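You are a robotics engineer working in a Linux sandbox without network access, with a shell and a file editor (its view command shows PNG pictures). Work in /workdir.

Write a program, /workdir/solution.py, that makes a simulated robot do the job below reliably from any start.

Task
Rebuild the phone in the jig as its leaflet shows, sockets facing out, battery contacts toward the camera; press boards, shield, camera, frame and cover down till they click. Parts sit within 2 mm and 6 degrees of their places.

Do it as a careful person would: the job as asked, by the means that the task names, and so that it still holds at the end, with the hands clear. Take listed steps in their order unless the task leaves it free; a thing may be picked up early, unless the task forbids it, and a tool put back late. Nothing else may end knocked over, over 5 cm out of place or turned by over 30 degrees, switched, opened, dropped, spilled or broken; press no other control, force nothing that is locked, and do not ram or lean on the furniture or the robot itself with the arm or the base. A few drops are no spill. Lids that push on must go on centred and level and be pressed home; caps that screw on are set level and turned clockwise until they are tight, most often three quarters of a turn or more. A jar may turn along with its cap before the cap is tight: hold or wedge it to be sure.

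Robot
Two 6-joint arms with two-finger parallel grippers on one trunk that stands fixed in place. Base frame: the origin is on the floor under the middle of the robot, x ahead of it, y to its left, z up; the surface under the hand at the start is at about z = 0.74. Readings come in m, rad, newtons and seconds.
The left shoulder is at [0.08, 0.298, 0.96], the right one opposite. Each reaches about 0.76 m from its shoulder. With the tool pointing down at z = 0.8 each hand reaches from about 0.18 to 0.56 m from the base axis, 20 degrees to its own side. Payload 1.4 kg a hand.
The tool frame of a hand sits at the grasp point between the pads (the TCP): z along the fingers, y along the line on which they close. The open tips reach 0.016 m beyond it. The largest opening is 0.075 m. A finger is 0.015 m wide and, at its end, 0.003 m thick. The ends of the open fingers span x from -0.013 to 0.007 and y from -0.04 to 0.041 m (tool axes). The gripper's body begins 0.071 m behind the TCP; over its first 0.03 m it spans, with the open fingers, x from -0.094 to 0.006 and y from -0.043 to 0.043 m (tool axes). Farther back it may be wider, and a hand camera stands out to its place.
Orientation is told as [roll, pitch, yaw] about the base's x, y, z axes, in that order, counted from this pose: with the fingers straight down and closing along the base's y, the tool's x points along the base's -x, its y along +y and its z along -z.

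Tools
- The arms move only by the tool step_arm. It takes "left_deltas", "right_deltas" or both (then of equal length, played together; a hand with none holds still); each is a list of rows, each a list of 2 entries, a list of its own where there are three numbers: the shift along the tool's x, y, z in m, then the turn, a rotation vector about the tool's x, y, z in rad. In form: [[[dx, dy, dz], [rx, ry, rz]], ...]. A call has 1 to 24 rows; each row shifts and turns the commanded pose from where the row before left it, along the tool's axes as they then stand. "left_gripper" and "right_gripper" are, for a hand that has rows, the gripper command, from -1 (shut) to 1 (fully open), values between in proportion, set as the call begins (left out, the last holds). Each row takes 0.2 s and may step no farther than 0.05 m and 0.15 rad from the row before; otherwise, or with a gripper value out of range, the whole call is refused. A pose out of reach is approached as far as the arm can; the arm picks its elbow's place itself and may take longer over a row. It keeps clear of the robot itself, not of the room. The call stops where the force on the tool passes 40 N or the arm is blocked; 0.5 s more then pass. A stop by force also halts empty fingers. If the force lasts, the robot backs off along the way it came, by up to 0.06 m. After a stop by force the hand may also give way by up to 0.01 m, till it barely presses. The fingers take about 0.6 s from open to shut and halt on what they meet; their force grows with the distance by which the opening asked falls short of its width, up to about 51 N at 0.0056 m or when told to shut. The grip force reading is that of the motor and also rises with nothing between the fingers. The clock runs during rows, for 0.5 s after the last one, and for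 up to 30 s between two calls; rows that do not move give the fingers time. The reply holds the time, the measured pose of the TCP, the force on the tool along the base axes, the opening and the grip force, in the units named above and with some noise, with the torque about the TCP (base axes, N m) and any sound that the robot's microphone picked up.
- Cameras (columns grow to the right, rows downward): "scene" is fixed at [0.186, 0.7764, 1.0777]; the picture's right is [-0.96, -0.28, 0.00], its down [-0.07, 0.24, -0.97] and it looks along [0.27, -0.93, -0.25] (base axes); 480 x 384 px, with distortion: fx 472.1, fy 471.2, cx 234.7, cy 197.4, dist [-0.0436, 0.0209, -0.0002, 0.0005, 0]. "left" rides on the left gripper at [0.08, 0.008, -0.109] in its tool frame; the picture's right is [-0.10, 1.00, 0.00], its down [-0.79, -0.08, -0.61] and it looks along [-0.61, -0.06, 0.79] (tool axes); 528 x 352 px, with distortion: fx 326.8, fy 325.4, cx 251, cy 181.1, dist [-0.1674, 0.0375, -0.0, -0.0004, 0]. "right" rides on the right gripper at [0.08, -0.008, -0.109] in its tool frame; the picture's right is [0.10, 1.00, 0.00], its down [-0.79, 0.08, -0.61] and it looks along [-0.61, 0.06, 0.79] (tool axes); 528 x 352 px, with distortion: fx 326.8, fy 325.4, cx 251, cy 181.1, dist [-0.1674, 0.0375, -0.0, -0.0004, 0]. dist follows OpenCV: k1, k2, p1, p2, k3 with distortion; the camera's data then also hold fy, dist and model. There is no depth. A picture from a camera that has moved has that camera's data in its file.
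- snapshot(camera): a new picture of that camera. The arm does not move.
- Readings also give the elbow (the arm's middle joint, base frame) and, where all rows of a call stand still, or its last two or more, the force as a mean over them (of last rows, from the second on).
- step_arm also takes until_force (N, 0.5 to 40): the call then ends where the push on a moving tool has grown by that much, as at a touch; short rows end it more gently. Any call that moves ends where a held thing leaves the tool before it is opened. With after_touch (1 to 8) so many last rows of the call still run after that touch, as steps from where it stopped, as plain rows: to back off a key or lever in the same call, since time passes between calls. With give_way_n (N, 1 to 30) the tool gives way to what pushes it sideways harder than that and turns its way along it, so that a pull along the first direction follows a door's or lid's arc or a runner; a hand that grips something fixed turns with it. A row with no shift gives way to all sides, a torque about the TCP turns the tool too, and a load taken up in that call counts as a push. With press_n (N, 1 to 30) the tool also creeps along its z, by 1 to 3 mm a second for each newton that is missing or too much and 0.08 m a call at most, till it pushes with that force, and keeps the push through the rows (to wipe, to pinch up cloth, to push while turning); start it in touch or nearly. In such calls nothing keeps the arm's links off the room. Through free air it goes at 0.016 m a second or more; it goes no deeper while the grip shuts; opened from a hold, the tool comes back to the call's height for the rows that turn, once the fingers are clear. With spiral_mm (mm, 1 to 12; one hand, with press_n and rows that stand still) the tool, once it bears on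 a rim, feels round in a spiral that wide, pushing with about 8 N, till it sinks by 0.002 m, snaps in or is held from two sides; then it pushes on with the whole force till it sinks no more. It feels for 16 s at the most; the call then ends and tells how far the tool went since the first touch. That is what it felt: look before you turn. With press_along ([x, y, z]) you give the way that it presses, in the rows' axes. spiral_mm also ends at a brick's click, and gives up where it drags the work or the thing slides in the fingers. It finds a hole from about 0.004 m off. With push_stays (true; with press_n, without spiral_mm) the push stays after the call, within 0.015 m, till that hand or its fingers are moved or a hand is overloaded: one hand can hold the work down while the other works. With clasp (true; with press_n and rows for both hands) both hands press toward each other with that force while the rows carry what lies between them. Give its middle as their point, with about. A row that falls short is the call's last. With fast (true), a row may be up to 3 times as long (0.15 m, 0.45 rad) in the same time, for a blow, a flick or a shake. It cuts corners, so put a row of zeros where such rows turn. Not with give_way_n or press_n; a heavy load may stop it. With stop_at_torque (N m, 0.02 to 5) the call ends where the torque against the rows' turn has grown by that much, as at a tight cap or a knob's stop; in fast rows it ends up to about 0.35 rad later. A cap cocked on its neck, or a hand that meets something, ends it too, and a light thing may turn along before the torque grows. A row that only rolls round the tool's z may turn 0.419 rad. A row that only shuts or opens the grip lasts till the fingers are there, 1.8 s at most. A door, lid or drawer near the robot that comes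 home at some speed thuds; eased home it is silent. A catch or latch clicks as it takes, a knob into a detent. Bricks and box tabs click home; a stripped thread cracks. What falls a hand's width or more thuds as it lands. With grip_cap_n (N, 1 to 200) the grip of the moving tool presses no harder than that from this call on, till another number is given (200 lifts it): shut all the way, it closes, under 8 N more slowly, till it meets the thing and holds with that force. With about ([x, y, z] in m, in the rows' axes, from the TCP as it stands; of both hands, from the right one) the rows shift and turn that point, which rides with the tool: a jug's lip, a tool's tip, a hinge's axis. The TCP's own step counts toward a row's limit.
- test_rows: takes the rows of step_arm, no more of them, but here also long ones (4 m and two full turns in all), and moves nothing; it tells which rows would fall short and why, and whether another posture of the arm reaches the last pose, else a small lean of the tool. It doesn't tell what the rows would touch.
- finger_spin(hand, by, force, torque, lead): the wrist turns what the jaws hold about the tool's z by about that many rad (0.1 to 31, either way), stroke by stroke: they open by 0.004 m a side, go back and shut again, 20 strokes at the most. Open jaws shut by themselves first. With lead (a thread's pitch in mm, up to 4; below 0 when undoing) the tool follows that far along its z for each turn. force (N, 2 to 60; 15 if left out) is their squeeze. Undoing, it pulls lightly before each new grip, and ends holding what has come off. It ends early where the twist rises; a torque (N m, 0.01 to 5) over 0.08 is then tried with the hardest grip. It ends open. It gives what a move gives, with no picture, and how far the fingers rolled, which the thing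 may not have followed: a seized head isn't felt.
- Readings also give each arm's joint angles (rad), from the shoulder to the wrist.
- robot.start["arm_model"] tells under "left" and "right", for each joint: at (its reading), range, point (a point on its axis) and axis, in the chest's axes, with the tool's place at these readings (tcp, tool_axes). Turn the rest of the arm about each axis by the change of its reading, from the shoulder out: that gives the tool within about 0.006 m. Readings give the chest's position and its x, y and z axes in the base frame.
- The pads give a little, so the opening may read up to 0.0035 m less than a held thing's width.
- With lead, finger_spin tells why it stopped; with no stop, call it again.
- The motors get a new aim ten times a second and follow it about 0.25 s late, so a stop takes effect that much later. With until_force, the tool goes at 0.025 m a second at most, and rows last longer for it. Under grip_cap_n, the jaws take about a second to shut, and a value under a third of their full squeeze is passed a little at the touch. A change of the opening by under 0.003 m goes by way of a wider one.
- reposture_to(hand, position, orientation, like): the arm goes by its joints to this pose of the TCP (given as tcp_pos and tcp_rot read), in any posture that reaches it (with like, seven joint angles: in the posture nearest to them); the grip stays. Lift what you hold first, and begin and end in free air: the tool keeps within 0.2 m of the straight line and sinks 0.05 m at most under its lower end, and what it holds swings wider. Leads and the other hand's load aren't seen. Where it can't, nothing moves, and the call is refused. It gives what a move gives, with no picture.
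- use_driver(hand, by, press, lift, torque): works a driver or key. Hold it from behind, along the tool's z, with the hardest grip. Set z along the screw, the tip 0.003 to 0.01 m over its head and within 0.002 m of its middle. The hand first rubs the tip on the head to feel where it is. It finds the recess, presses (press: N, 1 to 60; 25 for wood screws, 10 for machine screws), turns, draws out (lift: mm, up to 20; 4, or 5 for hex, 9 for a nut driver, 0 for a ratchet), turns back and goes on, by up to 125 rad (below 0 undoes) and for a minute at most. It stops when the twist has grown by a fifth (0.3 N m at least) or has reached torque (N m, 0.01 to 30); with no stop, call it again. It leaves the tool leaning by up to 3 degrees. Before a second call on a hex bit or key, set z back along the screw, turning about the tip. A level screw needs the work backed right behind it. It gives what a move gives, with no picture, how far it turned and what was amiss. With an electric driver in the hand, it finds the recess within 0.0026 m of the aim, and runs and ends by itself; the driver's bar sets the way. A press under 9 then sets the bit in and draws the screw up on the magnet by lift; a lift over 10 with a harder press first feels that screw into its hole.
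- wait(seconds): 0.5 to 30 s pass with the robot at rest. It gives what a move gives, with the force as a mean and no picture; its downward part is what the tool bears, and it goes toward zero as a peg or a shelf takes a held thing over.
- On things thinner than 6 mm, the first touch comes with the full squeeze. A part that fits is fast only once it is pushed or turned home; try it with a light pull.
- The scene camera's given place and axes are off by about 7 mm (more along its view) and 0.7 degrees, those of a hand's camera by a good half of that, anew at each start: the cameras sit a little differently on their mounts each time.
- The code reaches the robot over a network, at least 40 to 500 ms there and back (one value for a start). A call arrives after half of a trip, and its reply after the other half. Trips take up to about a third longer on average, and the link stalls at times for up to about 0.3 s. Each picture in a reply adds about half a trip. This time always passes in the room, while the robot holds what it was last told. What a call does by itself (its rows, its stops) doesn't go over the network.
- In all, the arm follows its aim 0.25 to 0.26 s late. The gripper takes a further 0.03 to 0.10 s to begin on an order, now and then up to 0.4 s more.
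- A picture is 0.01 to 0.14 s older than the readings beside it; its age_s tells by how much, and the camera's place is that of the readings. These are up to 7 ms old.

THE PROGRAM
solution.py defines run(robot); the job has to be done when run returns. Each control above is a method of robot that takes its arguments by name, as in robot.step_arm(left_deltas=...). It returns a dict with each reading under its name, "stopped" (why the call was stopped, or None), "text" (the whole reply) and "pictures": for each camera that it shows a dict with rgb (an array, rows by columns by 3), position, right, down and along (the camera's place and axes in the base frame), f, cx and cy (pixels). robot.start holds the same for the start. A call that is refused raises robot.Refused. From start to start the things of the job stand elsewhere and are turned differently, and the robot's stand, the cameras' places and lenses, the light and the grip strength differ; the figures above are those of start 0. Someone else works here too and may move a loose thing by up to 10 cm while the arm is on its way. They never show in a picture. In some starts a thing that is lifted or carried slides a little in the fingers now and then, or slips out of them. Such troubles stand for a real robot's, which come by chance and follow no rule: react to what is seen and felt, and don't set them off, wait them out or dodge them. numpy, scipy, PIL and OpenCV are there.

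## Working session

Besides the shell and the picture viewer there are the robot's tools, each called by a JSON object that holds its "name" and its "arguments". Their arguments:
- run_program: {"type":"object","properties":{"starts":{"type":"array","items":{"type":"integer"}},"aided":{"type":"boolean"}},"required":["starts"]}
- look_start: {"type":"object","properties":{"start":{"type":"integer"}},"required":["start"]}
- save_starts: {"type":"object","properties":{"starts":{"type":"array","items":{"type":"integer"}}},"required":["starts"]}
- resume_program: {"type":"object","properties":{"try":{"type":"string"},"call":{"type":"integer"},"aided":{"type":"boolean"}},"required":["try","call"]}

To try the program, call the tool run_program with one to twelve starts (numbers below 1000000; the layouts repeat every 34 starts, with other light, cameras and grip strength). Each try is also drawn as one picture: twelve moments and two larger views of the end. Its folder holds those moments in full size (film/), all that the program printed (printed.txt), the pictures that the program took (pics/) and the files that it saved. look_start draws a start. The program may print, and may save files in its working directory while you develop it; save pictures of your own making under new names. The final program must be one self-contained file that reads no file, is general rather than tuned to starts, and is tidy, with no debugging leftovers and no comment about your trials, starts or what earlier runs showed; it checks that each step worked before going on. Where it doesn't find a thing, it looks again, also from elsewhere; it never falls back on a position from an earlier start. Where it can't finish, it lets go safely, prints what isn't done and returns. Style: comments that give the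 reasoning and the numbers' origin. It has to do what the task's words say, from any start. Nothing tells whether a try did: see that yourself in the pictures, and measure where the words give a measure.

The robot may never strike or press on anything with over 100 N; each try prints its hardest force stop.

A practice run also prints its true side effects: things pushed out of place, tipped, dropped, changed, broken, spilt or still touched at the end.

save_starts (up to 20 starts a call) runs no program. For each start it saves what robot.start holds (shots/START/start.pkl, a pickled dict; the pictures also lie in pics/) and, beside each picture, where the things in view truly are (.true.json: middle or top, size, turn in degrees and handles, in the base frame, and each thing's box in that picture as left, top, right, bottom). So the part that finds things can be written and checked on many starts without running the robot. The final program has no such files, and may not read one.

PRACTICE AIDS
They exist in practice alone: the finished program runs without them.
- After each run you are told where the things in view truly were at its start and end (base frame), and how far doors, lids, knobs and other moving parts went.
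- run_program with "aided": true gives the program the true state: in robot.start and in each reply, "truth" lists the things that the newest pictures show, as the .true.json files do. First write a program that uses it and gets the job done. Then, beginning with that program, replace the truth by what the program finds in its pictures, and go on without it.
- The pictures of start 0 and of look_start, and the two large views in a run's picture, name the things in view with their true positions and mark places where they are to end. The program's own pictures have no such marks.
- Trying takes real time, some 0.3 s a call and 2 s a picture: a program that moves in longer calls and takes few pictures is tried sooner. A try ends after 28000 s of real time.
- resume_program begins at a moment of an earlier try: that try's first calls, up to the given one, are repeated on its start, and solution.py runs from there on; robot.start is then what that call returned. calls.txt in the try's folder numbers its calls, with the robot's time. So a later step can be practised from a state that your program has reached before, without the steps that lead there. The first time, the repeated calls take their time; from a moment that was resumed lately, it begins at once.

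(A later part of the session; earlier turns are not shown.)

```bash
cd /workdir; cat src/c_vision.py
```

```text
# ---------------------------------------------------------------------------------------------
# Seeing. The readings are off by more than the parts may be, so every pose that matters comes
# from laying the shapes' edges over those of a picture.

class Picture:
    """A picture, addressed in the pixels of an ideal pinhole camera centred on its axis."""

    def __init__(self, data):
        self.rgb = np.asarray(data["rgb"], np.float32)
        self.f = data["f"]
        self.scale = np.array([data["f"], data.get("fy", data["f"])])
        self.centre = np.array([data["cx"], data["cy"]])
        self.dist = data.get("dist", np.zeros(5))
        axes = np.array([data["right"], data["down"], data["along"]]).T
        self.pose = pose(1000 * np.array(data["position"]), Rotation.from_matrix(axes).as_matrix())

    def halved(self):
        small = copy.copy(self)
        small.rgb, small.f, small.scale, small.centre = cv2.pyrDown(self.rgb), self.f / 2, self.scale / 2, self.centre / 2
        return small

    def project(self, points):
        return self.f * points[..., :2] / np.maximum(points[..., 2:], 1.0)

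    def pixels(self, uv):
        k1, k2, p1, p2, k3 = self.dist
        x, y = uv[..., 0] / self.f, uv[..., 1] / self.f
        r2 = np.minimum(x * x + y * y, 2.0)         # the lens's polynomial folds back far outside the picture
        radial = 1 + r2 * (k1 + r2 * (k2 + r2 * k3))
        bent = np.stack([x * radial + 2 * p1 * x * y + p2 * (r2 + 2 * x * x),
                         y * radial + 2 * p2 * x * y + p1 * (r2 + 2 * y * y)], -1)
        return bent * self.scale + self.centre

    def inside(self, uv, margin=2):
        xy = self.pixels(uv)
        return ((xy >= margin) & (xy <= np.array(self.rgb.shape[1::-1]) - 1 - margin)).all(-1)

    def sample(self, uv):
        xy = self.pixels(uv).astype(np.float32)
        return cv2.remap(self.rgb, xy, None, cv2.INTER_CUBIC, borderMode=cv2.BORDER_REPLICATE)


def cast(rays, placed):
    """Depth, colour and owner of what each ray (x / z, y / z) meets first, of (thing, pose in the camera)."""
    shape = rays.shape[:-1]
    u, v = np.ascontiguousarray(rays.reshape(-1, 2).T)
    rays = np.array([u, v, np.ones(len(u))])
    depth, owner = np.full(len(u), 1e6), np.full(len(u), -1)
    colour = np.tile(np.r_[MAT_COLOUR, 0.0], (len(u), 1))
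    for index, (thing, at) in enumerate(placed):
        for solid in thing.solids:
            corners = apply(at, solid.corners)
            box = corners[:, :2] / np.maximum(corners[:, 2:], 1.0)
            low, high = box.min(0), box.max(0)
            near = np.flatnonzero((u >= low[0]) & (u <= high[0]) & (v >= low[1]) & (v <= high[1]))
            normals = solid.planes[:, :3] @ at[:3, :3].T
            outside = solid.planes[:, 3] - normals @ at[:3, 3]
            front = outside > 0
            if not len(near) or not front.any():
                continue
            # In terms of 1 / depth, a ray enters at the least value of the faces turned to the camera.
            nearness = (normals / -outside[:, None]) @ rays[:, near]
            face, enter = nearness[front].argmin(0), nearness[front].min(0)
            hit = (enter > nearness[~front].max(0)) & (enter * depth[near] > 1)
            depth[near[hit]], owner[near[hit]] = 1 / enter[hit], index
            upward = solid.planes[front, 2][face[hit]] > 0.7
            colour[near[hit]] = np.where(upward[:, None], solid.top, solid.side)
    return depth.reshape(shape), colour.reshape(shape + (4,)), owner.reshape(shape)


class Edges:
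    """Points on the visible edges of the first few placed things, and where the picture has each."""

    SPACING = 3.5       # px between the points of an edge
    STEP = 0.5          # px between the samples of a profile across it
    HALF = 6            # samples to either side that make up a profile; the lens blurs by about 1 px

    def __init__(self, picture, placed, count, reach):
        rows = np.vstack([self.strew(picture, *placed[index], index) for index in range(count)])
        rows = rows[picture.inside(picture.project(rows[:, :3]), 4)]
        uv, normal = picture.project(rows[:, :3]), rows[:, [4, 3]] * [1, -1]
        depth, colour, _ = cast(self.across(uv, normal, np.array([-0.05, 0.05])) / picture.f, placed)
        seen = (depth.min(1) > rows[:, 2] - 0.3) & (np.abs(colour[:, 0] - colour[:, 1]).max(1) > 12)
        self.points, self.uv, self.normal = rows[seen, :3], uv[seen], normal[seen]
        self.weight, self.owner = rows[seen, 5], rows[seen, 6].astype(int)
        self.place = self.worth = np.zeros((0, 3))
        if seen.any():
            self.find(picture, placed, reach, colour[seen, :, 3].max(1) > 0)

    def strew(self, picture, thing, at, index):
        """Rows of: point in the camera, direction in the picture, weight, index."""
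        ends = apply(at, thing.edges)
        ends = ends[ends[:, :, 2].min(1) > 10]
        line = np.diff(picture.project(ends), axis=1)[:, 0]
        length = np.linalg.norm(line, axis=1)
        count = np.where(length < 0.8, 0, np.maximum(1, np.round(length / self.SPACING))).astype(int)
        which = np.repeat(np.arange(len(ends)), count)
        share = (np.arange(len(which)) - np.repeat(np.cumsum(count) - count, count) + 0.5) / count[which]
        start, end = ends[which, 0], ends[which, 1]
        along = share * start[:, 2] / (share * start[:, 2] + (1 - share) * end[:, 2])
        return np.c_[start + along[:, None] * (end - start), line[which] / length[which, None],
                     np.minimum(1, length[which] / count[which] / self.SPACING), np.full(len(which), index)]

    @staticmethod
    def across(uv, normal, offsets):
        return uv[:, None] + offsets[:, None] * normal[:, None]

    def find(self, picture, placed, reach, shiny):
        """Sets the three best places of each point along its normal (px), and their worth (0 to 1)."""
        step, half, extra = self.STEP, self.HALF, round(reach / self.STEP)
        offsets = np.arange(-half, half + 1) * step
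        window = np.exp(-0.5 * (offsets / 2.0) ** 2)

        # The change of colour to be expected across the edge, neighbouring edges included.
        near = self.across(self.uv, self.normal, (np.arange(-half - 1, half + 1) + 0.5) * step)
        expected = np.diff(cast(near / picture.f, placed)[1][..., :3], axis=1)
        expected = gaussian_filter1d(expected, 0.9 / step, axis=1, mode="constant")
        size = np.sqrt((expected ** 2).sum(2) @ window)[:, None] + 1e-3

        # The change found in the picture, averaged along the edge against the grain.
        far = self.across(self.uv, self.normal, (np.arange(-half - extra - 1, half + extra + 1) + 0.5) * step)
        along = (self.normal[:, ::-1] * [-1, 1])[:, None]
        found = sum(picture.sample(far + side * along) for side in (-1.2, 0, 1.2)) / 3
        found = gaussian_filter1d(np.diff(found, axis=1), 0.5 / step, axis=1)
        found = np.lib.stride_tricks.sliding_window_view(found, len(window), axis=1)
        response = np.einsum("nsck,nkc->ns", found, window[:, None] * expected) / size
        energy = np.sqrt(np.einsum("nsck,nsck,k->ns", found, found, window))
        gain = response / size

        # A shiny face may mirror anything, so a plain step of any colour counts as its edge too.
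        bump = np.exp(-0.5 * (offsets / 0.9) ** 2)
        plain = np.linalg.norm(found[shiny] @ (bump * window / np.sqrt(window @ bump ** 2)), axis=2)
        odd = plain.max(1) > 1.4 * response[shiny].max(1)
        odd_rows = np.flatnonzero(shiny)[odd]
        response[odd_rows], gain[shiny] = plain[odd], 1
        self.weight[odd_rows] *= 0.5

        # A peak is worth more the more alike the profiles are, in form and, within what light does, in size.
        before, middle, after = response[:, :-2], response[:, 1:-1], response[:, 2:]
        likeness, gain = middle / (energy[:, 1:-1] + 1), gain[:, 1:-1]
        worth = (np.clip((likeness - 0.45) / 0.35, 0, 1) * np.clip((gain - 0.15) / 0.35, 0, 1)
                 * np.clip(4 / np.maximum(gain, 1e-3) - 0.5, 0.3, 1) * np.clip(middle / 10, 0, 1))
        worth *= (middle > before) & (middle >= after)
        place = step * (np.arange(1 - extra, extra) + 0.5 * (after - before) / np.maximum(2 * middle - after - before, 1e-6))
        best = np.argsort(-worth, axis=1)[:, :3]
        self.worth = np.take_along_axis(worth, best, 1) * self.weight[:, None]
        self.place = np.where(self.worth > 0, np.take_along_axis(place, best, 1), 0)

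    def slopes(self, picture, frame):
        """How far each point moves along its normal (px) for a twist of that frame."""
        depth = self.points[:, 2:]
        pull = picture.f * np.c_[self.normal / depth, -(self.normal * self.points[:, :2]).sum(1, keepdims=True) / depth ** 2]
        pull = pull @ frame[:3, :3]
        return np.c_[pull, np.cross(apply(inverse(frame), self.points), pull)]


def agreement(place, worth, shift, scale):
    """For points shifted so: the weight and the place of the peak that suits each best."""
    weights = worth / (1 + ((place - shift[:, None]) / scale) ** 2) ** 2
    best = weights.argmax(1), np.arange(len(place))
    return weights[best[::-1]], place[best[::-1]]


def refine(slopes, place, worth, centre, start, scales):
    """A robust fit of unknowns that are expected at centre, give or take 1. Gives them, their score, their precision."""
    unknowns = start
    for scale in scales:
        weights, places = agreement(place, worth, slopes @ unknowns, scale)
        weighted = slopes.T * (weights / scale ** 2)
        precision = weighted @ slopes + np.eye(len(start))
        unknowns = np.linalg.solve(precision, weighted @ places + centre)
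    score = agreement(place, worth, slopes @ unknowns, 1.5 * scales[-1])[0].sum() - 0.5 * np.sum((unknowns - centre) ** 2)
    return unknowns, score, precision


def explore(slopes, place, worth, centre):
    """The same where wrong edges may lie nearer than the right ones: refines the best of many random guesses."""
    guesses = centre + np.random.default_rng(0).standard_normal((1200, len(centre))) * np.linspace(0.3, 1.5, 1200)[:, None]
    some = slice(None, None, 1 + len(place) // 250)
    misses = place[some] - (guesses @ slopes[some].T)[..., None]
    scores = (worth[some] / (1 + misses ** 2 / 6) ** 2).max(2).sum(1) - 0.5 * ((guesses - centre) ** 2).sum(1)
    starts = [np.zeros(len(centre)), *guesses[np.argsort(-scores)[:10]]]
    return max((refine(slopes, place, worth, centre, start, (3, 2.2, 1.6, 1.2, 1, 0.8)) for start in starts), key=lambda fit: fit[1])[0]


class View:
    """The poses of a camera and of the traced things that explain a picture best. Other things only hide these."""

    def __init__(self, picture, camera, pivot, camera_spread, traced, others=(), guess=None):
        self.picture, self.traced, self.others = picture, list(traced), list(others)
        self.first_camera, self.pivot = camera, pose(pivot)
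        self.first_poses = [thing.pose for thing in traced]
        # Six unknowns for the camera (about the pivot) and for each thing, in units of their spreads.
        self.roots = [root(camera_spread)] + [root(thing.spread) for thing in traced]
        self.unknowns = np.zeros((len(self.roots), 6)) if guess is None else guess
        self.update()
        for level, reach in ((picture.halved(), 11), (picture, 7), (picture, 3), (picture, 2.5)):
            self.fit(level, reach)

    def update(self):
        twists = [from_twist(factor @ unknowns) for factor, unknowns in zip(self.roots, self.unknowns)]
        self.camera = self.pivot @ twists[0] @ inverse(self.pivot) @ self.first_camera
        self.poses = [first @ twist for first, twist in zip(self.first_poses, twists[1:])]
        room = inverse(self.camera)
        poses = self.poses + [thing.pose for thing in self.others]
        self.placed = [(thing, at if thing.carried else room @ at) for thing, at in zip(self.traced + self.others, poses)]

    def fit(self, picture, reach):
        edges = Edges(picture, self.placed, len(self.traced), reach)
        standing = ~np.array([thing.carried for thing in self.traced])[edges.owner]
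        blocks = [-edges.slopes(picture, inverse(self.camera) @ self.pivot) * standing[:, None]]
        blocks += [edges.slopes(picture, at) * (edges.owner == index)[:, None]
                   for index, (_, at) in enumerate(self.placed[:len(self.traced)])]
        blocks = [block_slopes @ factor for block_slopes, factor in zip(blocks, self.roots)]

        # Whatever may be more than 1 px off is first sought by itself, the camera before the things.
        steps, shift = np.zeros_like(self.unknowns), np.zeros(len(edges.place))
        for index, slopes in enumerate(blocks if reach > 3 else []):
            rows = slopes.any(1)
            if rows.any() and np.sqrt((slopes[rows] ** 2).sum(1).mean()) > 1:
                steps[index] = explore(slopes[rows], edges.place[rows] - shift[rows, None], edges.worth[rows], -self.unknowns[index])
                shift += slopes @ steps[index]
        slopes = np.hstack(blocks)
        steps, _, precision = refine(slopes, edges.place, edges.worth, -self.unknowns.ravel(), steps.ravel(),
                                              (1.5, 1.2, 1, 0.8, 0.7, 0.7))
        self.unknowns = self.unknowns + steps.reshape(-1, 6)
        factors = block_diag(*self.roots)
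        self.covariance = factors @ np.linalg.solve(precision, factors.T)
        self.found = np.bincount(edges.owner, agreement(edges.place, edges.worth, slopes @ steps, 1.0)[0], len(self.traced))
        self.sought = np.bincount(edges.owner, edges.weight, len(self.traced))
        # A third of the edges finds a peak by chance, so a fit gains nothing by bringing more of them into view.
        self.merit = self.found.sum() - 0.3 * self.sought.sum() - 0.5 * np.sum(self.unknowns ** 2)
        self.update()

    def support(self, *things):
        """The share of those things' edges that the picture bears out."""
        which = [self.traced.index(thing) for thing in things]
        return self.found[which].sum() / (self.sought[which].sum() + 1)

    def spread_of(self, thing=None):
        first = 0 if thing is None else 6 * self.traced.index(thing) + 6
        return self.covariance[first:first + 6, first:first + 6]

    def pose_of(self, thing):
        return self.poses[self.traced.index(thing)]


def best_view(picture, camera, pivot, camera_spread, traced, others=(), good=0.6, restarts=6):
    """Edges are sought within 22 px only, so where the first fit is poor it is begun anew elsewhere."""
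    best = View(picture, camera, pivot, camera_spread, traced, others)
    random = np.random.default_rng(0)
    for _ in range(restarts):
        if best.support(*traced) > good:
            break
        guess = 1.3 * random.standard_normal(best.unknowns.shape)
        best = max(best, View(picture, camera, pivot, camera_spread, traced, others, guess), key=lambda view: view.merit)
    return best


class Plan:
    """A picture redrawn as if from above, for a level plane; in it a thing of unknown place and turn can be sought."""

    def __init__(self, picture, camera, hiding, limits, height, cell):
        self.camera, self.height, self.cell = camera, height, cell
        self.corner = np.array([limits[0], limits[2]], float)
        x, y = np.meshgrid(np.arange(limits[0], limits[1], cell), np.arange(limits[2], limits[3], cell))
        points = apply(inverse(camera), np.stack([x, y, np.full(x.shape, height)], -1))
        uv = picture.project(points)
        self.seen = picture.inside(uv) & (points[..., 2] > 30) & (cast(uv / picture.f, hiding)[2] < 0)
        self.seen = cv2.erode(self.seen.astype(np.uint8), np.ones((3, 3))) > 0
        self.rgb = cv2.GaussianBlur(picture.sample(uv), (0, 0), 0.7)
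        self.rgb[~self.seen] = np.median(self.rgb[self.seen], axis=0) if self.seen.any() else 0

    def paint(self, solids, at, slant, radius, ground):
        """The solids as this plan would show them round its middle cell, lowest first; and what they cover."""
        size = 2 * radius + 1
        canvas = np.tile(np.float32([*ground, 0]), (2 * size, 2 * size, 1))
        for corners, solid in sorted(((apply(at @ offset, solid.corners), solid) for offset, solid in solids),
                                     key=lambda pair: pair[0][:, 2].max()):
            flat = (corners[:, :2] + (corners[:, 2:] - self.height) * slant) / self.cell + radius + 0.25
            flat = np.round(16 * flat).astype(np.int32)
            cv2.fillConvexPoly(canvas, cv2.convexHull(flat), (*solid.side[:3], 1), shift=3)
            cv2.fillConvexPoly(canvas, flat[len(flat) // 2:], (*solid.top[:3], 1), shift=3)
        canvas = cv2.GaussianBlur(cv2.resize(canvas, (size, size), interpolation=cv2.INTER_AREA), (0, 0), 0.7)
        return canvas[..., :3], canvas[..., 3]

    def matches(self, solids, foot, yaws, tile, ground=MAT_COLOUR, count=4):
        """The likeliest poses of (offset, solid) pairs that stand at that height, with their correlation."""
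        reach = max(np.linalg.norm(apply(offset, solid.corners)[:, :2], axis=1).max() for offset, solid in solids)
        radius, side = int(reach / self.cell) + 3, int(tile / self.cell)
        padded = cv2.copyMakeBorder(self.rgb, *[radius] * 4, cv2.BORDER_REPLICATE)
        found = []
        # A thing is seen at a slant that changes across the plan, so it is painted anew for each tile.
        for row, column in itertools.product(range(0, self.seen.shape[0], side), range(0, self.seen.shape[1], side)):
            seen = self.seen[row:row + side, column:column + side]
            if seen.mean() < 0.05:
                continue
            area = padded[row:row + len(seen) + 2 * radius, column:column + seen.shape[1] + 2 * radius]
            middle = self.corner + self.cell * (np.array([column, row]) + side / 2)
            slant = (middle - self.camera[:2, 3]) / (self.camera[2, 3] - self.height)
            for yaw in yaws:
                template = self.paint(solids, pose([0, 0, foot], yaw=yaw), slant, radius, ground)[0]
                likeness = cv2.matchTemplate(area, np.ascontiguousarray(template), cv2.TM_CCOEFF_NORMED)
                _, score, _, cell = cv2.minMaxLoc(likeness)
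                found.append((score, pose([*(self.corner + self.cell * (np.array(cell) + [column, row])), foot], yaw=yaw)))
        kept = []
        for score, at in sorted(found, key=lambda pair: -pair[0]):
            if len(kept) < count and all(np.linalg.norm(to_twist(inverse(other) @ at) * [1, 1, 1, 0, 0, reach]) > 0.4 * reach
                                         for _, other in kept):
                kept.append((score, at))
        return kept
```

```bash
cd /workdir; cat src/d_arm.py src/e_bench.py
```

```text
# ---------------------------------------------------------------------------------------------
# Moving. "Tool" is the TCP as it is read, "hand" is where the fingers truly are.

TABLE = 740.0
CRUISE = 825.0          # height of the TCP between places: 45 mm under the tips is left above the finished phone
DOWN = np.diag([-1.0, 1.0, -1.0])
TIP = np.array([6.5, 0.0, 16.0])        # between the tips' corners on the camera's side, the lowest ones when tilted


class Trouble(Exception):
    """A step did not work; it may work from a new look."""


def tool_axes(heading, tilt):
    """Fingers that close level and lean from straight down toward that heading (degrees)."""
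    return turn([0, 0, np.radians(heading)]) @ turn([0, -np.radians(tilt), 0]) @ DOWN


def line(start, end, step=40.0):
    """Poses from start to end, within the 50 mm and 0.15 rad that a row may take."""
    twist = twist_between(start, end)
    count = int(max(1, np.ceil(np.linalg.norm(twist[:3]) / step), np.ceil(np.linalg.norm(twist[3:]) / 0.13)))
    return [moved(start, twist * (i + 1) / count) for i in range(count)]


class Linkage:
    """An arm's joints, as robot.start tells them."""

    def __init__(self, start, side):
        model = start["arm_model"][side]
        chest = pose(1000 * np.array(start["chest position"]), np.array(start["chest axes"]).T)
        self.used = [i for i, (low, high) in enumerate(model["range"]) if high > low]
        self.rest, self.range = np.array(model["at"])[self.used], np.array(model["range"])[self.used]
        self.points = apply(chest, 1000 * np.array(model["point"])[self.used])
        axes = np.array(model["axis"])[self.used] @ chest[:3, :3].T
        self.axes = axes / np.linalg.norm(axes, axis=1, keepdims=True)
        self.tool = chest @ pose(1000 * np.array(model["tcp"]), Rotation.from_matrix(np.array(model["tool_axes"]).T).as_matrix())

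    def forward(self, joints):
        """The tool's pose, and its twist for each joint's turn."""
        chain, points, axes = np.eye(4), [], []
        for point, axis, angle in zip(self.points, self.axes, joints - self.rest):
            points.append(apply(chain, point))
            axes.append(chain[:3, :3] @ axis)
            rotation = turn(axis * angle)
            chain = chain @ pose(point - rotation @ point, rotation)
        tool = chain @ self.tool
        return tool, np.vstack([np.cross(axes, tool[:3, 3] - np.array(points)).T, np.transpose(axes)])

    def solve(self, tool, joints=None):
        """The joints that come nearest to that pose, and by how much they miss it (mm, with 200 mm to a rad)."""
        joints, weights = self.rest if joints is None else joints, np.repeat([1, 200], 3)
        for _ in range(25):
            reached, jacobian = self.forward(joints)
            miss, jacobian = weights * twist_between(reached, tool), weights[:, None] * jacobian
            if np.linalg.norm(miss) < 0.05:
                break
            step = np.linalg.solve(jacobian.T @ jacobian + 10 * np.eye(6), jacobian.T @ miss)
            joints = np.clip(joints + step / max(1, np.abs(step).max() / 0.4), *self.range.T)
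        return joints, np.linalg.norm(miss)

    def reaches(self, tool):
        """With room for the command to lead the tool, and an elbow that is not yet straight."""
        joints, miss = self.solve(tool)
        return miss < 0.3 and joints[2] > 0.45 and (np.abs(joints[:, None] - self.range) > 0.06).all()


class ReadingError:
    """The twist about the TCP that takes the camera from where it is read to where it is.

    It is a Gaussian process over the pictures so far. Its parts: offsets of the joints (the stated
    2 to 6 degrees), the camera's mount, a sag that changes smoothly with posture, a drift from
    picture to picture, and the error in the first fix of the site that is looked at.
    """

    JOINTS, MOUNT, SITE = 0.028, spread(4, 0.4), spread((12, 12, 0.3), (0.05, 0.05, 2))
    SAG, NEAR_SAG, DRIFT = spread(2.5, 0.4), spread(0.5, 0.1), spread(0.3, 0.06)

    def __init__(self, linkage, mount):
        self.linkage, self.mount = linkage, mount
        self.samples, self.errors, self.noises = [], [], []
        self.inverse_kernel, self.kernel = np.zeros((0, 0)), np.zeros((0, 0))

    def sample(self, joints, site, age):
        tool, jacobian = self.linkage.forward(joints)
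        pivot = pose(-tool[:3, 3])
        return dict(joints=joints, time=len(self.samples) - 1 + age, fix=site.fix,
                    arm=np.hstack([self.JOINTS * jacobian, adjoint(pivot @ tool @ self.mount) @ np.sqrt(self.MOUNT)]),
                    site=adjoint(pivot @ site.base.pose) @ np.sqrt(self.SITE))

    def covariance(self, a, b):
        apart = np.sum((a["joints"] - b["joints"]) ** 2)
        return (a["arm"] @ b["arm"].T + (a["fix"] is b["fix"]) * a["site"] @ b["site"].T
                + self.SAG * np.exp(-apart / (2 * 0.7 ** 2)) + self.NEAR_SAG * np.exp(-apart / (2 * 0.15 ** 2))
                + self.DRIFT * 0.5 ** abs(a["time"] - b["time"]))

    def with_samples(self, sample):
        return np.hstack([np.zeros((6, 0))] + [self.covariance(sample, other) for other in self.samples])

    def learn(self, joints, site, error, noise):
        sample = self.sample(joints, site, 1)
        cross = self.with_samples(sample)
        self.kernel = np.block([[self.kernel, cross.T], [cross, self.covariance(sample, sample) + noise]])
        self.inverse_kernel = np.linalg.inv(self.kernel)
        self.samples.append(sample)
        self.errors.extend(error)

    def predict(self, joints, site, age=0):
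        """The error and its spread; age counts the pictures since the last one."""
        sample = self.sample(joints, site, age)
        cross = self.with_samples(sample)
        gain = cross @ self.inverse_kernel
        return gain @ np.array(self.errors), self.covariance(sample, sample) - gain @ cross.T


class Arm:
    def __init__(self, robot, side):
        self.robot, self.side = robot, side
        self.linkage = Linkage(robot.start, side)
        self.read(robot.start)
        self.command, self.lag, self.held = self.tool, None, None
        picture = Picture(robot.start["pictures"][side])
        self.mount = inverse(self.tool) @ picture.pose
        self.error = ReadingError(self.linkage, self.mount)

        # The fingers' place before the camera is found from their own edges, as that of a carried thing.
        self.fingers = Thing("fingers", fingers_shape(self.gap))
        self.fingers.pose, self.fingers.carried = inverse(self.mount) @ pose([0, 0, -2]), True
        self.fingers.spread = spread((4, 3, 5), 0.4)
        view = best_view(picture, picture.pose, self.tool[:3, 3], spread(0, 0), [self.fingers], good=0.7)
        self.fingers.pose, self.fingers.spread = view.pose_of(self.fingers), view.spread_of(self.fingers)

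    def read(self, reply):
        side = self.side
        self.tool = pose(1000 * np.array(reply[side + "_tcp_pos"]), Rotation.from_euler("xyz", reply[side + "_tcp_rot"]).as_matrix() @ DOWN)
        self.joints = np.array(reply[side + "_joint angles"])[self.linkage.used]
        self.gap, self.force = 1000 * reply[side + "_finger_gap"], np.array(reply[side + "_force"])
        self.reply = reply

    def picture(self):
        # Shut on nothing, the pads give way by about 1 mm each while the gap reads 0.
        self.fingers.reshape(fingers_shape(self.gap if self.gap > 0.2 else -2))
        return Picture(self.robot.snapshot(camera=self.side)["pictures"][self.side])

    def camera(self, site, age=0):
        """Where the camera truly is, and the spread of that about the TCP."""
        error, error_spread = self.error.predict(self.joints, site, age)
        return moved(self.tool, error) @ self.mount, error_spread

    def hand(self, site):
        return self.camera(site)[0] @ self.fingers.pose

    def tool_for(self, hand, site):
        """The reading at which the hand will truly have that pose."""
        true_tool = tool = hand @ inverse(self.mount @ self.fingers.pose)
        joints = None
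        for _ in range(2):
            joints = self.linkage.solve(tool, joints)[0]
            tool = moved(true_tool, -self.error.predict(joints, site)[0])
        return tool

    def follow(self, poses, gap=None, **options):
        """Commands those poses in turn. After a stop the command is no longer known and is taken to be the reading."""
        if gap is not None:
            options[self.side + "_gripper"] = float(np.clip(gap / 37.5 - 1, -1, 1))
        for first in range(0, len(poses), 24):
            rows = []
            for target in poses[first:first + 24]:
                twist, self.command = to_twist(inverse(self.command) @ target), target
                rows.append([(twist[:3] / 1000).tolist(), twist[3:].tolist()])
            self.read(self.robot.step_arm(**{self.side + "_deltas": rows}, **options))
            if self.reply["stopped"]:
                self.command, self.lag = self.tool, None
                return self.reply["stopped"]
        return None

    def move(self, poses, gap=None):
        stopped = self.follow(poses, gap)
        if stopped:
            raise Trouble(f"the {self.side} arm was stopped: {stopped}")

    def grip(self, gap, **options):
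        self.follow([self.command], gap, **options)

    def travel(self, tool, gap=None):
        """Straight up to the cruising height, then by the joints to a place at or above it."""
        self.command, self.lag = self.tool, None
        start = raised(self.tool, max(0, CRUISE - self.tool[2, 3]))
        tool = raised(tool, max(0, CRUISE - tool[2, 3]))
        first, last = self.linkage.solve(start, self.joints)[0], self.linkage.solve(tool)[0]
        poses = line(self.tool, start, 15) if start[2, 3] > self.tool[2, 3] else [start]
        count = int(np.ceil(np.abs(last - first).max() / 0.085))
        for share in np.linspace(0, 1, count + 1)[1:]:
            between = self.linkage.forward(first + share * (last - first))[0]
            poses += line(poses[-1], raised(between, max(0, CRUISE - between[2, 3])), 45)
        self.move(poses, gap)

    def descend(self, tool, free=True, gap=None):
        """Comes to a reading from above.

        Where the joints stop depends on the way they came, by up to 8 mm, but the same descent ends
        within about 0.5 mm of the same place. So every precise move is that same descent, and the
        lag that the last ones ended with is added to the command.
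        """
        end = tool if self.lag is None else moved(tool, self.lag)
        top = raised(end, max(28, self.command[2, 3] - end[2, 3]))
        poses = line(self.command, top, 15) + [top] + line(top, raised(end, 25), 10)
        self.move(poses + line(poses[-1], end, 2.6), gap)
        if free:
            lag = twist_between(self.tool, self.command)
            self.lag = lag if self.lag is None else self.lag + 0.7 * (lag - self.lag)
        return self.tool[:3, 3] - tool[:3, 3]

    def settle(self, tool, sideways, upright, tries=6):
        for _ in range(tries):
            miss = self.descend(tool)
            if np.hypot(*miss[:2]) < sideways and abs(miss[2]) < upright:
                return True
        return False

    def creep(self, tool, sideways, upright, steps=14):
        for _ in range(steps):
            miss = twist_between(self.tool, tool)
            if np.hypot(*miss[:2]) < sideways and abs(miss[2]) < upright and np.abs(miss[3:]).max() < 0.02:
                return True
            step = miss * [0.8, 0.8, 0.6, 0.5, 0.5, 0.5]
            self.move(line(self.command, moved(self.command, step), 2.5))
        return False


# ---------------------------------------------------------------------------------------------
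# The bench: what stands where.

class Part(Thing):
    """A part of the phone.

    home:   where it lies on its board
    seat:   where it belongs, on the chassis
    hold:   the middle of what the fingers take it by, at the height of their tips
    widths: its width there along x and along y; None where the fingers have no room
    press:  where it is pressed till it clicks
    """

    def __init__(self, name, solids, home, seat, hold, widths, press=()):
        super().__init__(name, solids)
        self.home, self.seat, self.hold, self.widths, self.press = home, pose(seat), np.array(hold, float), widths, press
        self.site = None


class Site:
    """The jig or a board, standing level on the mat, with the things that go with it."""

    def __init__(self, base, foot, layout):
        self.base, self.foot, self.layout = base, foot, layout
        self.parts = list(layout)
        self.fix = None

    @property
    def things(self):
        return [self.base] + self.parts


def make_parts():
    return [
        Part("logic board", logic_shape(), pose((-46, 39.5, 14)), (0, 9, 4), (13, 14.6, 1.5), (15.8, 13.9), [(0, 14.6, 1)]),
        Part("shield", shield_shape(), pose((34, 56, 12)), (-11, 23.6, 5), (0, 0, 0.6), (20.3, 16.3), [(0, 0, 2.7)]),
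        Part("buzzer", buzzer_shape(), pose((40, -14, 14)), (17.05, 46.45, 3.1), (0, 0, 1.8), (10.8, 10.8)),
        Part("earphone socket", earphone_shape(), pose((-56, -14, 14)), (-17.55, 46.4, 3.1), (0, 0, 2), (8.8, 13.8)),
        Part("camera", camera_shape(), pose((-8, -14, 14)), (0, 45.95, 3.1), (0, 0, 2.4), (11.8, 11.8), [(0, 0, 7.2)]),
        Part("port board", port_shape(), pose((-42, -60, 14)), (-10.5, -48, 3.1), (0.5, 0, 2), (8.6, 12), [(0.5, 0, 4.3)]),
        Part("speaker", speaker_shape(), pose((22, -60, 14)), (14.1, -48, 3.1), (0, 0, 2), (16.8, 12.1)),
        Part("frame", frame_shape(), pose((-46, 27, 11)), (0, 0, 2), (0, 0, 1.2), (59.1, None), [(0, 25, 7.45)]),
        Part("battery", battery_shape(), pose((0, -76, 14), yaw=90), (-4.65, -15.5, 3.1), (0, 0, 3), (39.4, 45.6)),
        Part("cover", cover_shape(), pose((46, 25, 12)), (0, 0, 6.4), (0, 0, 1.2), (58.8, None), [(0, 0, 4.3)]),
    ]


class Bench:
    AT_REST = spread((0.7, 0.7, 0.05), (0.1, 0.1, 1.5))     # a part on its post, or the chassis in the jig
    WANDER = spread((0.15, 0.15, 0.01), (0.02, 0.02, 0.2))  # added for each picture, as their errors are alike
    NUDGED = spread((4, 4, 0.5), (1, 1, 8))
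    SLID = spread(2.5, 5)
    WANDER_IN_HAND = spread(0.08, 0.05)

    def __init__(self, robot):
        self.arms = [Arm(robot, "left"), Arm(robot, "right")]
        self.parts = make_parts()
        self.chassis = Thing("chassis", chassis_shape())
        self.jig = Site(Thing("jig", jig_shape()), TABLE + 24, {self.chassis: np.eye(4)})
        self.boards = [Site(Thing("white board", white_board_shape()), TABLE, {part: part.home for part in self.parts[:7]}),
                       Site(Thing("grey board", grey_board_shape()), TABLE, {part: part.home for part in self.parts[7:]})]
        self.sites = [self.jig] + self.boards
        for site in self.sites:
            for thing in site.parts:
                thing.site = site

    def park(self, arm):
        side = 1 if arm.side == "left" else -1
        tool = pose([230, 400 * side, 930], tool_axes(0, 0))
        if np.linalg.norm(arm.tool[:3, 3] - tool[:3, 3]) > 60:
            arm.travel(tool)

    def take_turn(self, arm):
        for other in self.arms:
            if other is not arm:
                self.park(other)

    def overlook(self, arm, point, distance=270, heading=0):
        """Takes the camera to where it has that point in the part of its picture that the fingers leave free."""
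        self.take_turn(arm)
        ray = np.array([0, -0.25, 1]) / np.hypot(0.25, 1)
        for tilt in range(0, 61, 5):
            tool = pose(axes=tool_axes(heading, tilt))
            tool[:3, 3] = point - apply(tool @ arm.mount, distance * ray)
            if tool[2, 3] > CRUISE and arm.linkage.reaches(tool):
                arm.travel(tool, None if arm.held else 75)
                return True
        return False

    def seek(self, arm, site, picture):
        """Looks for a site all over a picture; gives the view that fits, or None."""
        camera = picture.pose
        hiding = [thing for thing in (arm.fingers, arm.held) if thing]
        plan = Plan(picture, camera, [(thing, thing.pose) for thing in hiding], (250, 850, -500, 500), TABLE + 12, 3.5)
        known = site.fix is not None
        offsets = {thing: inverse(site.base.pose) @ thing.pose if known else site.layout[thing] for thing in site.parts}
        offsets[site.base] = np.eye(4)
        best = None
        for _, at in plan.matches([(offsets[thing], solid) for thing in site.things for solid in thing.solids],
                                  site.foot, range(0, 360, 10), 175):
            copies = [copy.copy(thing) for thing in site.things]
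            for thing, twin in zip(site.things, copies):
                twin.pose, twin.spread = at @ offsets[thing], self.AT_REST * (thing is not site.base)
            # The match has fixed the direction to the site. Its distance and slant are as poor as the readings.
            ray, camera_spread = at[:3, 3] - camera[:3, 3], spread(4, (2.5, 2.5, 4))
            camera_spread[:3, :3] += 0.04 ** 2 * np.outer(ray, ray)
            view = best_view(picture, camera, at[:3, 3], camera_spread, copies, hiding, restarts=1)
            if best is None or view.merit > best.merit:
                best = view
        if best is None or best.merit < 100 or best.support(*best.traced) < 0.55:
            return None
        return best

    def sight(self, arm, site, picture):
        """Finds a site anew, and fixes its pose if it had none or has been moved."""
        view = self.seek(arm, site, picture)
        if view is None:
            return False
        seen_from = inverse(view.poses[0]) @ view.camera
        if site.fix is not None:
            camera, camera_spread = arm.camera(site, 1)
            miss = twist_between(camera @ inverse(arm.mount), site.base.pose @ seen_from @ inverse(arm.mount))
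            if miss @ np.linalg.solve(camera_spread + spread(2, 0.5), miss) > 30:
                site.fix = None
        if site.fix is None:
            site.fix, site.base.pose = object(), view.poses[0]
            believed = arm.camera(site, 1)[0] @ inverse(seen_from)
            site.base.pose = pose([*believed[:2, 3], site.foot], yaw=yaw_of(believed))
        for thing, twin, at in zip(site.parts, view.traced[1:], view.poses[1:]):
            thing.pose, thing.spread = site.base.pose @ inverse(view.poses[0]) @ at, self.AT_REST
        true_tool = site.base.pose @ seen_from @ inverse(arm.mount)
        arm.error.learn(arm.joints, site, twist_between(arm.tool, true_tool), spread(1.5, 0.4))
        return True

    def survey(self):
        """Sweeps the mat within reach, each arm its own half, till the jig and both boards are found."""
        left, right = self.arms
        for arm, x, y in [(left, 520, 150), (right, 540, -150), (left, 580, 0), (right, 520, -300), (left, 500, 300),
                          (right, 620, 30), (left, 420, 100), (right, 420, -100), (left, 650, 200), (right, 650, -200)]:
            if all(site.fix for site in self.sites):
                return
            if self.overlook(arm, np.array([x, y, TABLE]), 360):
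                picture = arm.picture()
                for site in self.sites:
                    if site.fix is None:
                        self.sight(arm, site, picture)
        missing = [site.base.name for site in self.sites if site.fix is None]
        if missing:
            raise Trouble("not found: " + ", ".join(missing))

    def acquaint(self, arm, site):
        """An arm that has not seen a site yet is off by too much for the edges alone."""
        if not any(sample["fix"] is site.fix for sample in arm.error.samples):
            self.resight(arm, site)

    def resight(self, arm, site):
        for distance, heading in ((290, 0), (380, 0), (320, 30), (320, -30)):
            if self.overlook(arm, site.base.pose[:3, 3], distance, heading) and self.sight(arm, site, arm.picture()):
                return
        raise Trouble(f"the {site.base.name} is not to be seen")

    def look(self, arm, site):
        """Takes a picture and brings the camera's pose and those of the things in it up to date."""
        picture = arm.picture()
        carried = [thing for thing in (arm.fingers, arm.held) if thing]
        for thing in site.parts:
            thing.spread = thing.spread + self.WANDER
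        for thing in carried:
            thing.spread = thing.spread + self.WANDER_IN_HAND
        camera, camera_spread = arm.camera(site, 1)
        view = best_view(picture, camera, arm.tool[:3, 3], 2 * camera_spread, site.things + carried)
        doubtful = [thing for thing, count in zip(view.traced, view.sought)
                    if isinstance(thing, Part) and count > 10 and view.support(thing) < 0.45]
        for thing in doubtful:
            before, thing.spread = thing.spread, self.SLID if thing.carried else self.NUDGED
            second = best_view(picture, view.camera, arm.tool[:3, 3], 2 * camera_spread, view.traced, good=1, restarts=2)
            if second.support(thing) > max(0.4, view.support(thing) + 0.1):
                view = second
            else:
                thing.spread = before
        if view.support(*site.things) > 0.42:
            arm.error.learn(arm.joints, site, twist_between(arm.tool, view.camera @ inverse(arm.mount)), 0.5 * view.spread_of())
            for thing in site.parts + carried:
                if view.support(thing) > 0.35:
                    thing.pose, thing.spread = view.pose_of(thing), view.spread_of(thing)
        return view
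```

```bash
cd /workdir; cat devh.py exp1.py mont.py; cat solution.py
```

```text
"""development harness"""
import sys,time,pickle,os; sys.path.insert(0,'/workdir')
os.environ['OMP_NUM_THREADS']='1'
import numpy as np, cv2
import prog as S
from prog import *
np.set_printoptions(precision=2,suppress=True,linewidth=200)
SKIP=('t:','left_','right_','chest','left joints','right joints')
class Rob:
    def __init__(s,robot,start=None,n=0): s.robot=robot; s.start=start or robot.start; s.Refused=robot.Refused; s.n=n; s.truth={}; s.t=0; s.t0=time.time(); s.log=[]
    def __getstate__(s): return {}
    def __getattr__(s,name):
        if name.startswith('__'): raise AttributeError(name)
        def f(**kw):
            r=getattr(s.robot,name)(**kw); s.n+=1; s.t=r.get('t',s.t)
            for t in r.get('truth',[]) or []: s.truth[t['name']]=t
            s.log.append((s.n,name,kw,{k:v for k,v in r.items() if k not in('pictures','truth')}))
            if name!='snapshot':
                ex=[l for l in r['text'].split('\n') if l.strip() and not l.startswith(SKIP)]
                if ex or r.get('stopped'): print(f'   [{s.n}] stopped={r.get("stopped")!r}',ex)
            return r
        return f
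def gam(im,g=0.65): return (255*(np.clip(im,0,255)/255)**g).astype(np.uint8)[...,::-1].copy()
def zoom(view,centre=None,half=(70,50),scale=4,mode='pd'):
    P=view.picture
    if centre is None:
        f=[at for t,at in view.placed if t.name=='fingers'][0]; centre=apply(f,TIP+[0,0,3])
    c=P.project(np.array(centre,float)); hx,hy=half
    X,Y=np.meshgrid(np.arange(hx,-hx,-1/scale),np.arange(hy,-hy,-1/scale)); uv=np.stack([X,Y],-1)+c
    im=gam(P.sample(uv)); out=[]
    if 'p' in mode: out.append(im.copy())
    if 'd' in mode:
        E=Edges(P,view.placed,len(view.traced),3); d=im.copy()
        w,pl=agreement(E.place,E.worth,np.zeros(len(E.place)),1.0) if len(E.place) else ([],[])
        for u,ww,wt in zip(E.uv,w,E.weight):
            a=(np.array(half)-(u-c))*scale
            cv2.circle(d,tuple((a*16).astype(int)),18,(0,255,0) if ww>0.2*wt else (0,0,255),-1,cv2.LINE_AA,4)
        out.append(d)
    if 'r' in mode: out.append(gam(cv2.GaussianBlur(cast(uv/P.f,view.placed)[1][...,:3].astype(np.float32),(0,0),0.5*scale)))
    return np.hstack(out)
def tw(T): return (to_twist(T)*[1,1,1,57.3,57.3,57.3]).round(2)
def instrument(R,verbose=True,keep=True):
    os.makedirs('z',exist_ok=True)
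    look0=S.Bench.look; sight0=S.Bench.sight; desc0=S.Arm.descend
    def look(self,arm,site,*a,**k):
        cam,sp=arm.camera(site,1); v=look0(self,arm,site,*a,**k)
        d=twist_between(cam@inverse(arm.mount),v.camera@inverse(arm.mount))*[1,1,1,57.3,57.3,57.3]
        if verbose: print(f' look[{R.n}] {arm.side[0]} {site.base.name[:5]} q{v.support(*[t for t in v.traced if not t.carried]):.2f} d',d.round(1),'sd',np.sqrt(np.diag(sp))[:3].round(1),' '.join(f'{t.name[:3]}{v.support(t):.2f}' for t,n in zip(v.traced,v.sought) if n>3))
        if keep:
            cv2.imwrite(f'z/{R.n:03d}.jpg',zoom(v),[cv2.IMWRITE_JPEG_QUALITY,88])
            w=copy.copy(v); w.picture=copy.copy(v.picture); w.picture.rgb=v.picture.rgb.astype(np.uint8)
            pickle.dump(w,open(f'z/{R.n:03d}.pkl','wb'))
        return v
    def sight(self,arm,site,*a,**k):
        ok=sight0(self,arm,site,*a,**k); print(f' sight[{R.n}]',arm.side,site.base.name,ok,(site.base.pose[:3,3],round(yaw_of(site.base.pose),1)) if ok else ''); return ok
    def descend(self,tool,*a,**k):
        m=desc0(self,tool,*a,**k)
        if verbose: print(f'  desc[{R.n}] miss',m,'rot',(twist_between(tool,self.tool)[3:]*57.3).round(1),'F',self.force)
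        return m
    cr0=S.Arm.creep
    def creep(self,tool,*a,**k):
        n=R.n; tr=[]; mv=self.move
        def move(*aa,**kk): mv(*aa,**kk); tr.append(self.tool[:3,3]-tool[:3,3])
        self.move=move
        try: ok=cr0(self,tool,*a,**k)
        finally: del self.move
        if verbose: print(f'  creep[{R.n}] {ok}',' '.join('(%.1f %.1f %.1f)'%tuple(x) for x in tr),'F',self.force)
        return ok
    S.Arm.creep=creep
    S.Bench.look=look; S.Bench.sight=sight; S.Arm.descend=descend
def loadview(f):
    v=pickle.load(open(f,'rb')); v.picture.rgb=v.picture.rgb.astype(np.float32); return v
def checkpoint(R,obj,tag):
    pickle.dump((R.n,R.start,obj),open(f'ck_{tag}.pkl','wb')); print(f'CHECKPOINT {tag} call {R.n} t={R.t} real={time.time()-R.t0:.0f}')
def restore(robot,f):
    n,start,b=pickle.load(open(f,'rb')); R=Rob(robot,start,n)
    for a in b.arms: a.robot=R
    return R,b
from devh import *
def grip_pose(part,heading,tilt,point=None,depth=2.5):
    t=np.radians(tilt); p=part.hold if point is None else np.array(point,float)
    ahead=min(6.2,(min(depth/max(np.tan(t),1e-3),18.6)-depth*np.tan(t))/3)
    h=np.radians(90+heading); H=pose(axes=tool_axes(90+heading,tilt))
    H[:3,3]=p-ahead*np.array([np.cos(h),np.sin(h),0])-H[:3,:3]@TIP
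    return H
def plan(b,part,headings=(0,),arms=None):
    out=[]
    for arm in arms or b.arms:
        for hd in headings:
            for tilt in range(30,51,5):
                G=grip_pose(part,hd,tilt)
                if all(arm.linkage.reaches(arm.tool_for(raised(T@G,dz),s)) for T,s in((part.pose,part.site),(b.chassis.pose@part.seat,b.jig)) for dz in(0,)):
                    out.append((tilt+abs(hd)/10,arm,hd,tilt)); break
    return min(out,key=lambda a:a[0])[1:]
def pick(b,arm,part,hd,tilt,force=15):
    site=part.site; G=grip_pose(part,hd,tilt); w=part.widths[(hd//90)%2]
    b.take_turn(arm); b.acquaint(arm,site)
    gap=min(75,w+(5 if 'logic' in part.name else 10))
    arm.travel(arm.tool_for(raised(part.pose@G,50),site),gap); b.look(arm,site)
    arm.move(line(arm.command,arm.tool_for(raised(part.pose@G,12),site),8))
    arm.creep(arm.tool_for(raised(part.pose@G,7),site),1,2); b.look(arm,site)
    arm.creep(arm.tool_for(raised(part.pose@G,4),site),0.8,1)
    arm.creep(arm.tool_for(part.pose@G,site),1.0,0.5); v=b.look(arm,site)
    print('hand vs plan',tw(inverse(part.pose)@arm.hand(site)@inverse(G)))
    before=inverse(arm.hand(site))@part.pose; t0=arm.tool
    arm.grip(0,grip_cap_n=force); print('gap',arm.gap,arm.reply[arm.side+'_finger_force'],'moved',twist_between(t0,arm.tool)[:3])
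    part.pose=inverse(arm.camera(site)[0])@part.pose; part.carried=True; site.parts.remove(part); arm.held=part; part.site=None
    part.spread=spread((.7,.7,.4),(2,2,2))
    v=b.look(arm,site); print('closed',tw(inverse(before)@inverse(arm.fingers.pose)@part.pose))
    part.spread=spread((.7,.7,.4),(2,2,2))
    arm.move(line(arm.command,raised(arm.command,45),5)); v=b.look(arm,site); print('lifted',tw(inverse(before)@inverse(arm.fingers.pose)@part.pose),arm.gap,np.sqrt(np.diag(part.spread))*[1,1,1,57,57,57])
def off(b,arm,part): return tw(inverse(b.chassis.pose@part.seat)@(arm.camera(b.jig)[0]@part.pose if part.carried else part.pose))
def aim(b,arm,part,dz,d=(0,0)):
    return arm.tool_for(raised(b.chassis.pose@part.seat@pose([*d,0]),dz)@inverse(part.pose)@arm.fingers.pose,b.jig)
def hover(b,arm,part):
    b.acquaint(arm,b.jig)
    arm.travel(aim(b,arm,part,45)); b.look(arm,b.jig)
    arm.move(line(arm.command,aim(b,arm,part,14),8))
    arm.creep(aim(b,arm,part,9),1,2); b.look(arm,b.jig)
    arm.creep(aim(b,arm,part,3),0.5,1); b.look(arm,b.jig); print('off',off(b,arm,part))
def release(b,arm,part,w):
    part.pose=arm.camera(b.jig)[0]@part.pose; part.carried=False; arm.held=None; part.site=b.jig; b.jig.parts.append(part)
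    arm.grip(w+4); part.spread=spread((.7,.7,.7),(2,2,2)); b.look(arm,b.jig); print('released',off(b,arm,part),arm.gap)
    arm.move(line(arm.command,raised(arm.command,40),5)); part.spread=spread((.7,.7,.7),(2,2,2)); b.look(arm,b.jig); print('cleared',off(b,arm,part))
def run(robot):
    R=Rob(robot); instrument(R); b=Bench(R); b.survey()
    part=b.parts[0]; arm,hd,tilt=plan(b,part); print(arm.side,hd,tilt)
    pick(b,arm,part,hd,tilt); hover(b,arm,part)
    checkpoint(R,b,'a')
    down=arm.command[:3,:3].T@[0,0,-1]
    arm.follow([arm.command]*3,press_n=10,spiral_mm=3,press_along=down.tolist()); print(off(b,arm,part),arm.force,arm.gap); print(arm.reply['text'])
    b.look(arm,b.jig); print('off',off(b,arm,part))
    release(b,arm,part,15.8)
import sys,cv2,numpy as np
def mont(files,cols,out,scale=1.0,labels=None):
    ims=[cv2.imread(f) if isinstance(f,str) else f for f in files]
    ims=[cv2.resize(i,None,fx=scale,fy=scale,interpolation=cv2.INTER_CUBIC if scale>1 else cv2.INTER_AREA) if scale!=1 else i for i in ims]
    h=max(i.shape[0] for i in ims); w=max(i.shape[1] for i in ims)
    rows=(len(ims)+cols-1)//cols
    M=np.zeros((rows*h,cols*w,3),np.uint8)
    for k,i in enumerate(ims):
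        r,c=divmod(k,cols); M[r*h:r*h+i.shape[0],c*w:c*w+i.shape[1]]=i
        l=labels[k] if labels else (files[k].split('/')[-1] if isinstance(files[k],str) else str(k))
        cv2.putText(M,str(l),(c*w+3,r*h+14),0,0.45,(0,255,255),1)
    cv2.imwrite(out,M)
if __name__=='__main__':
    mont(sys.argv[4:],int(sys.argv[2]),sys.argv[1],float(sys.argv[3]))
import sys; sys.path.insert(0,'/workdir')
from exp1 import run
```

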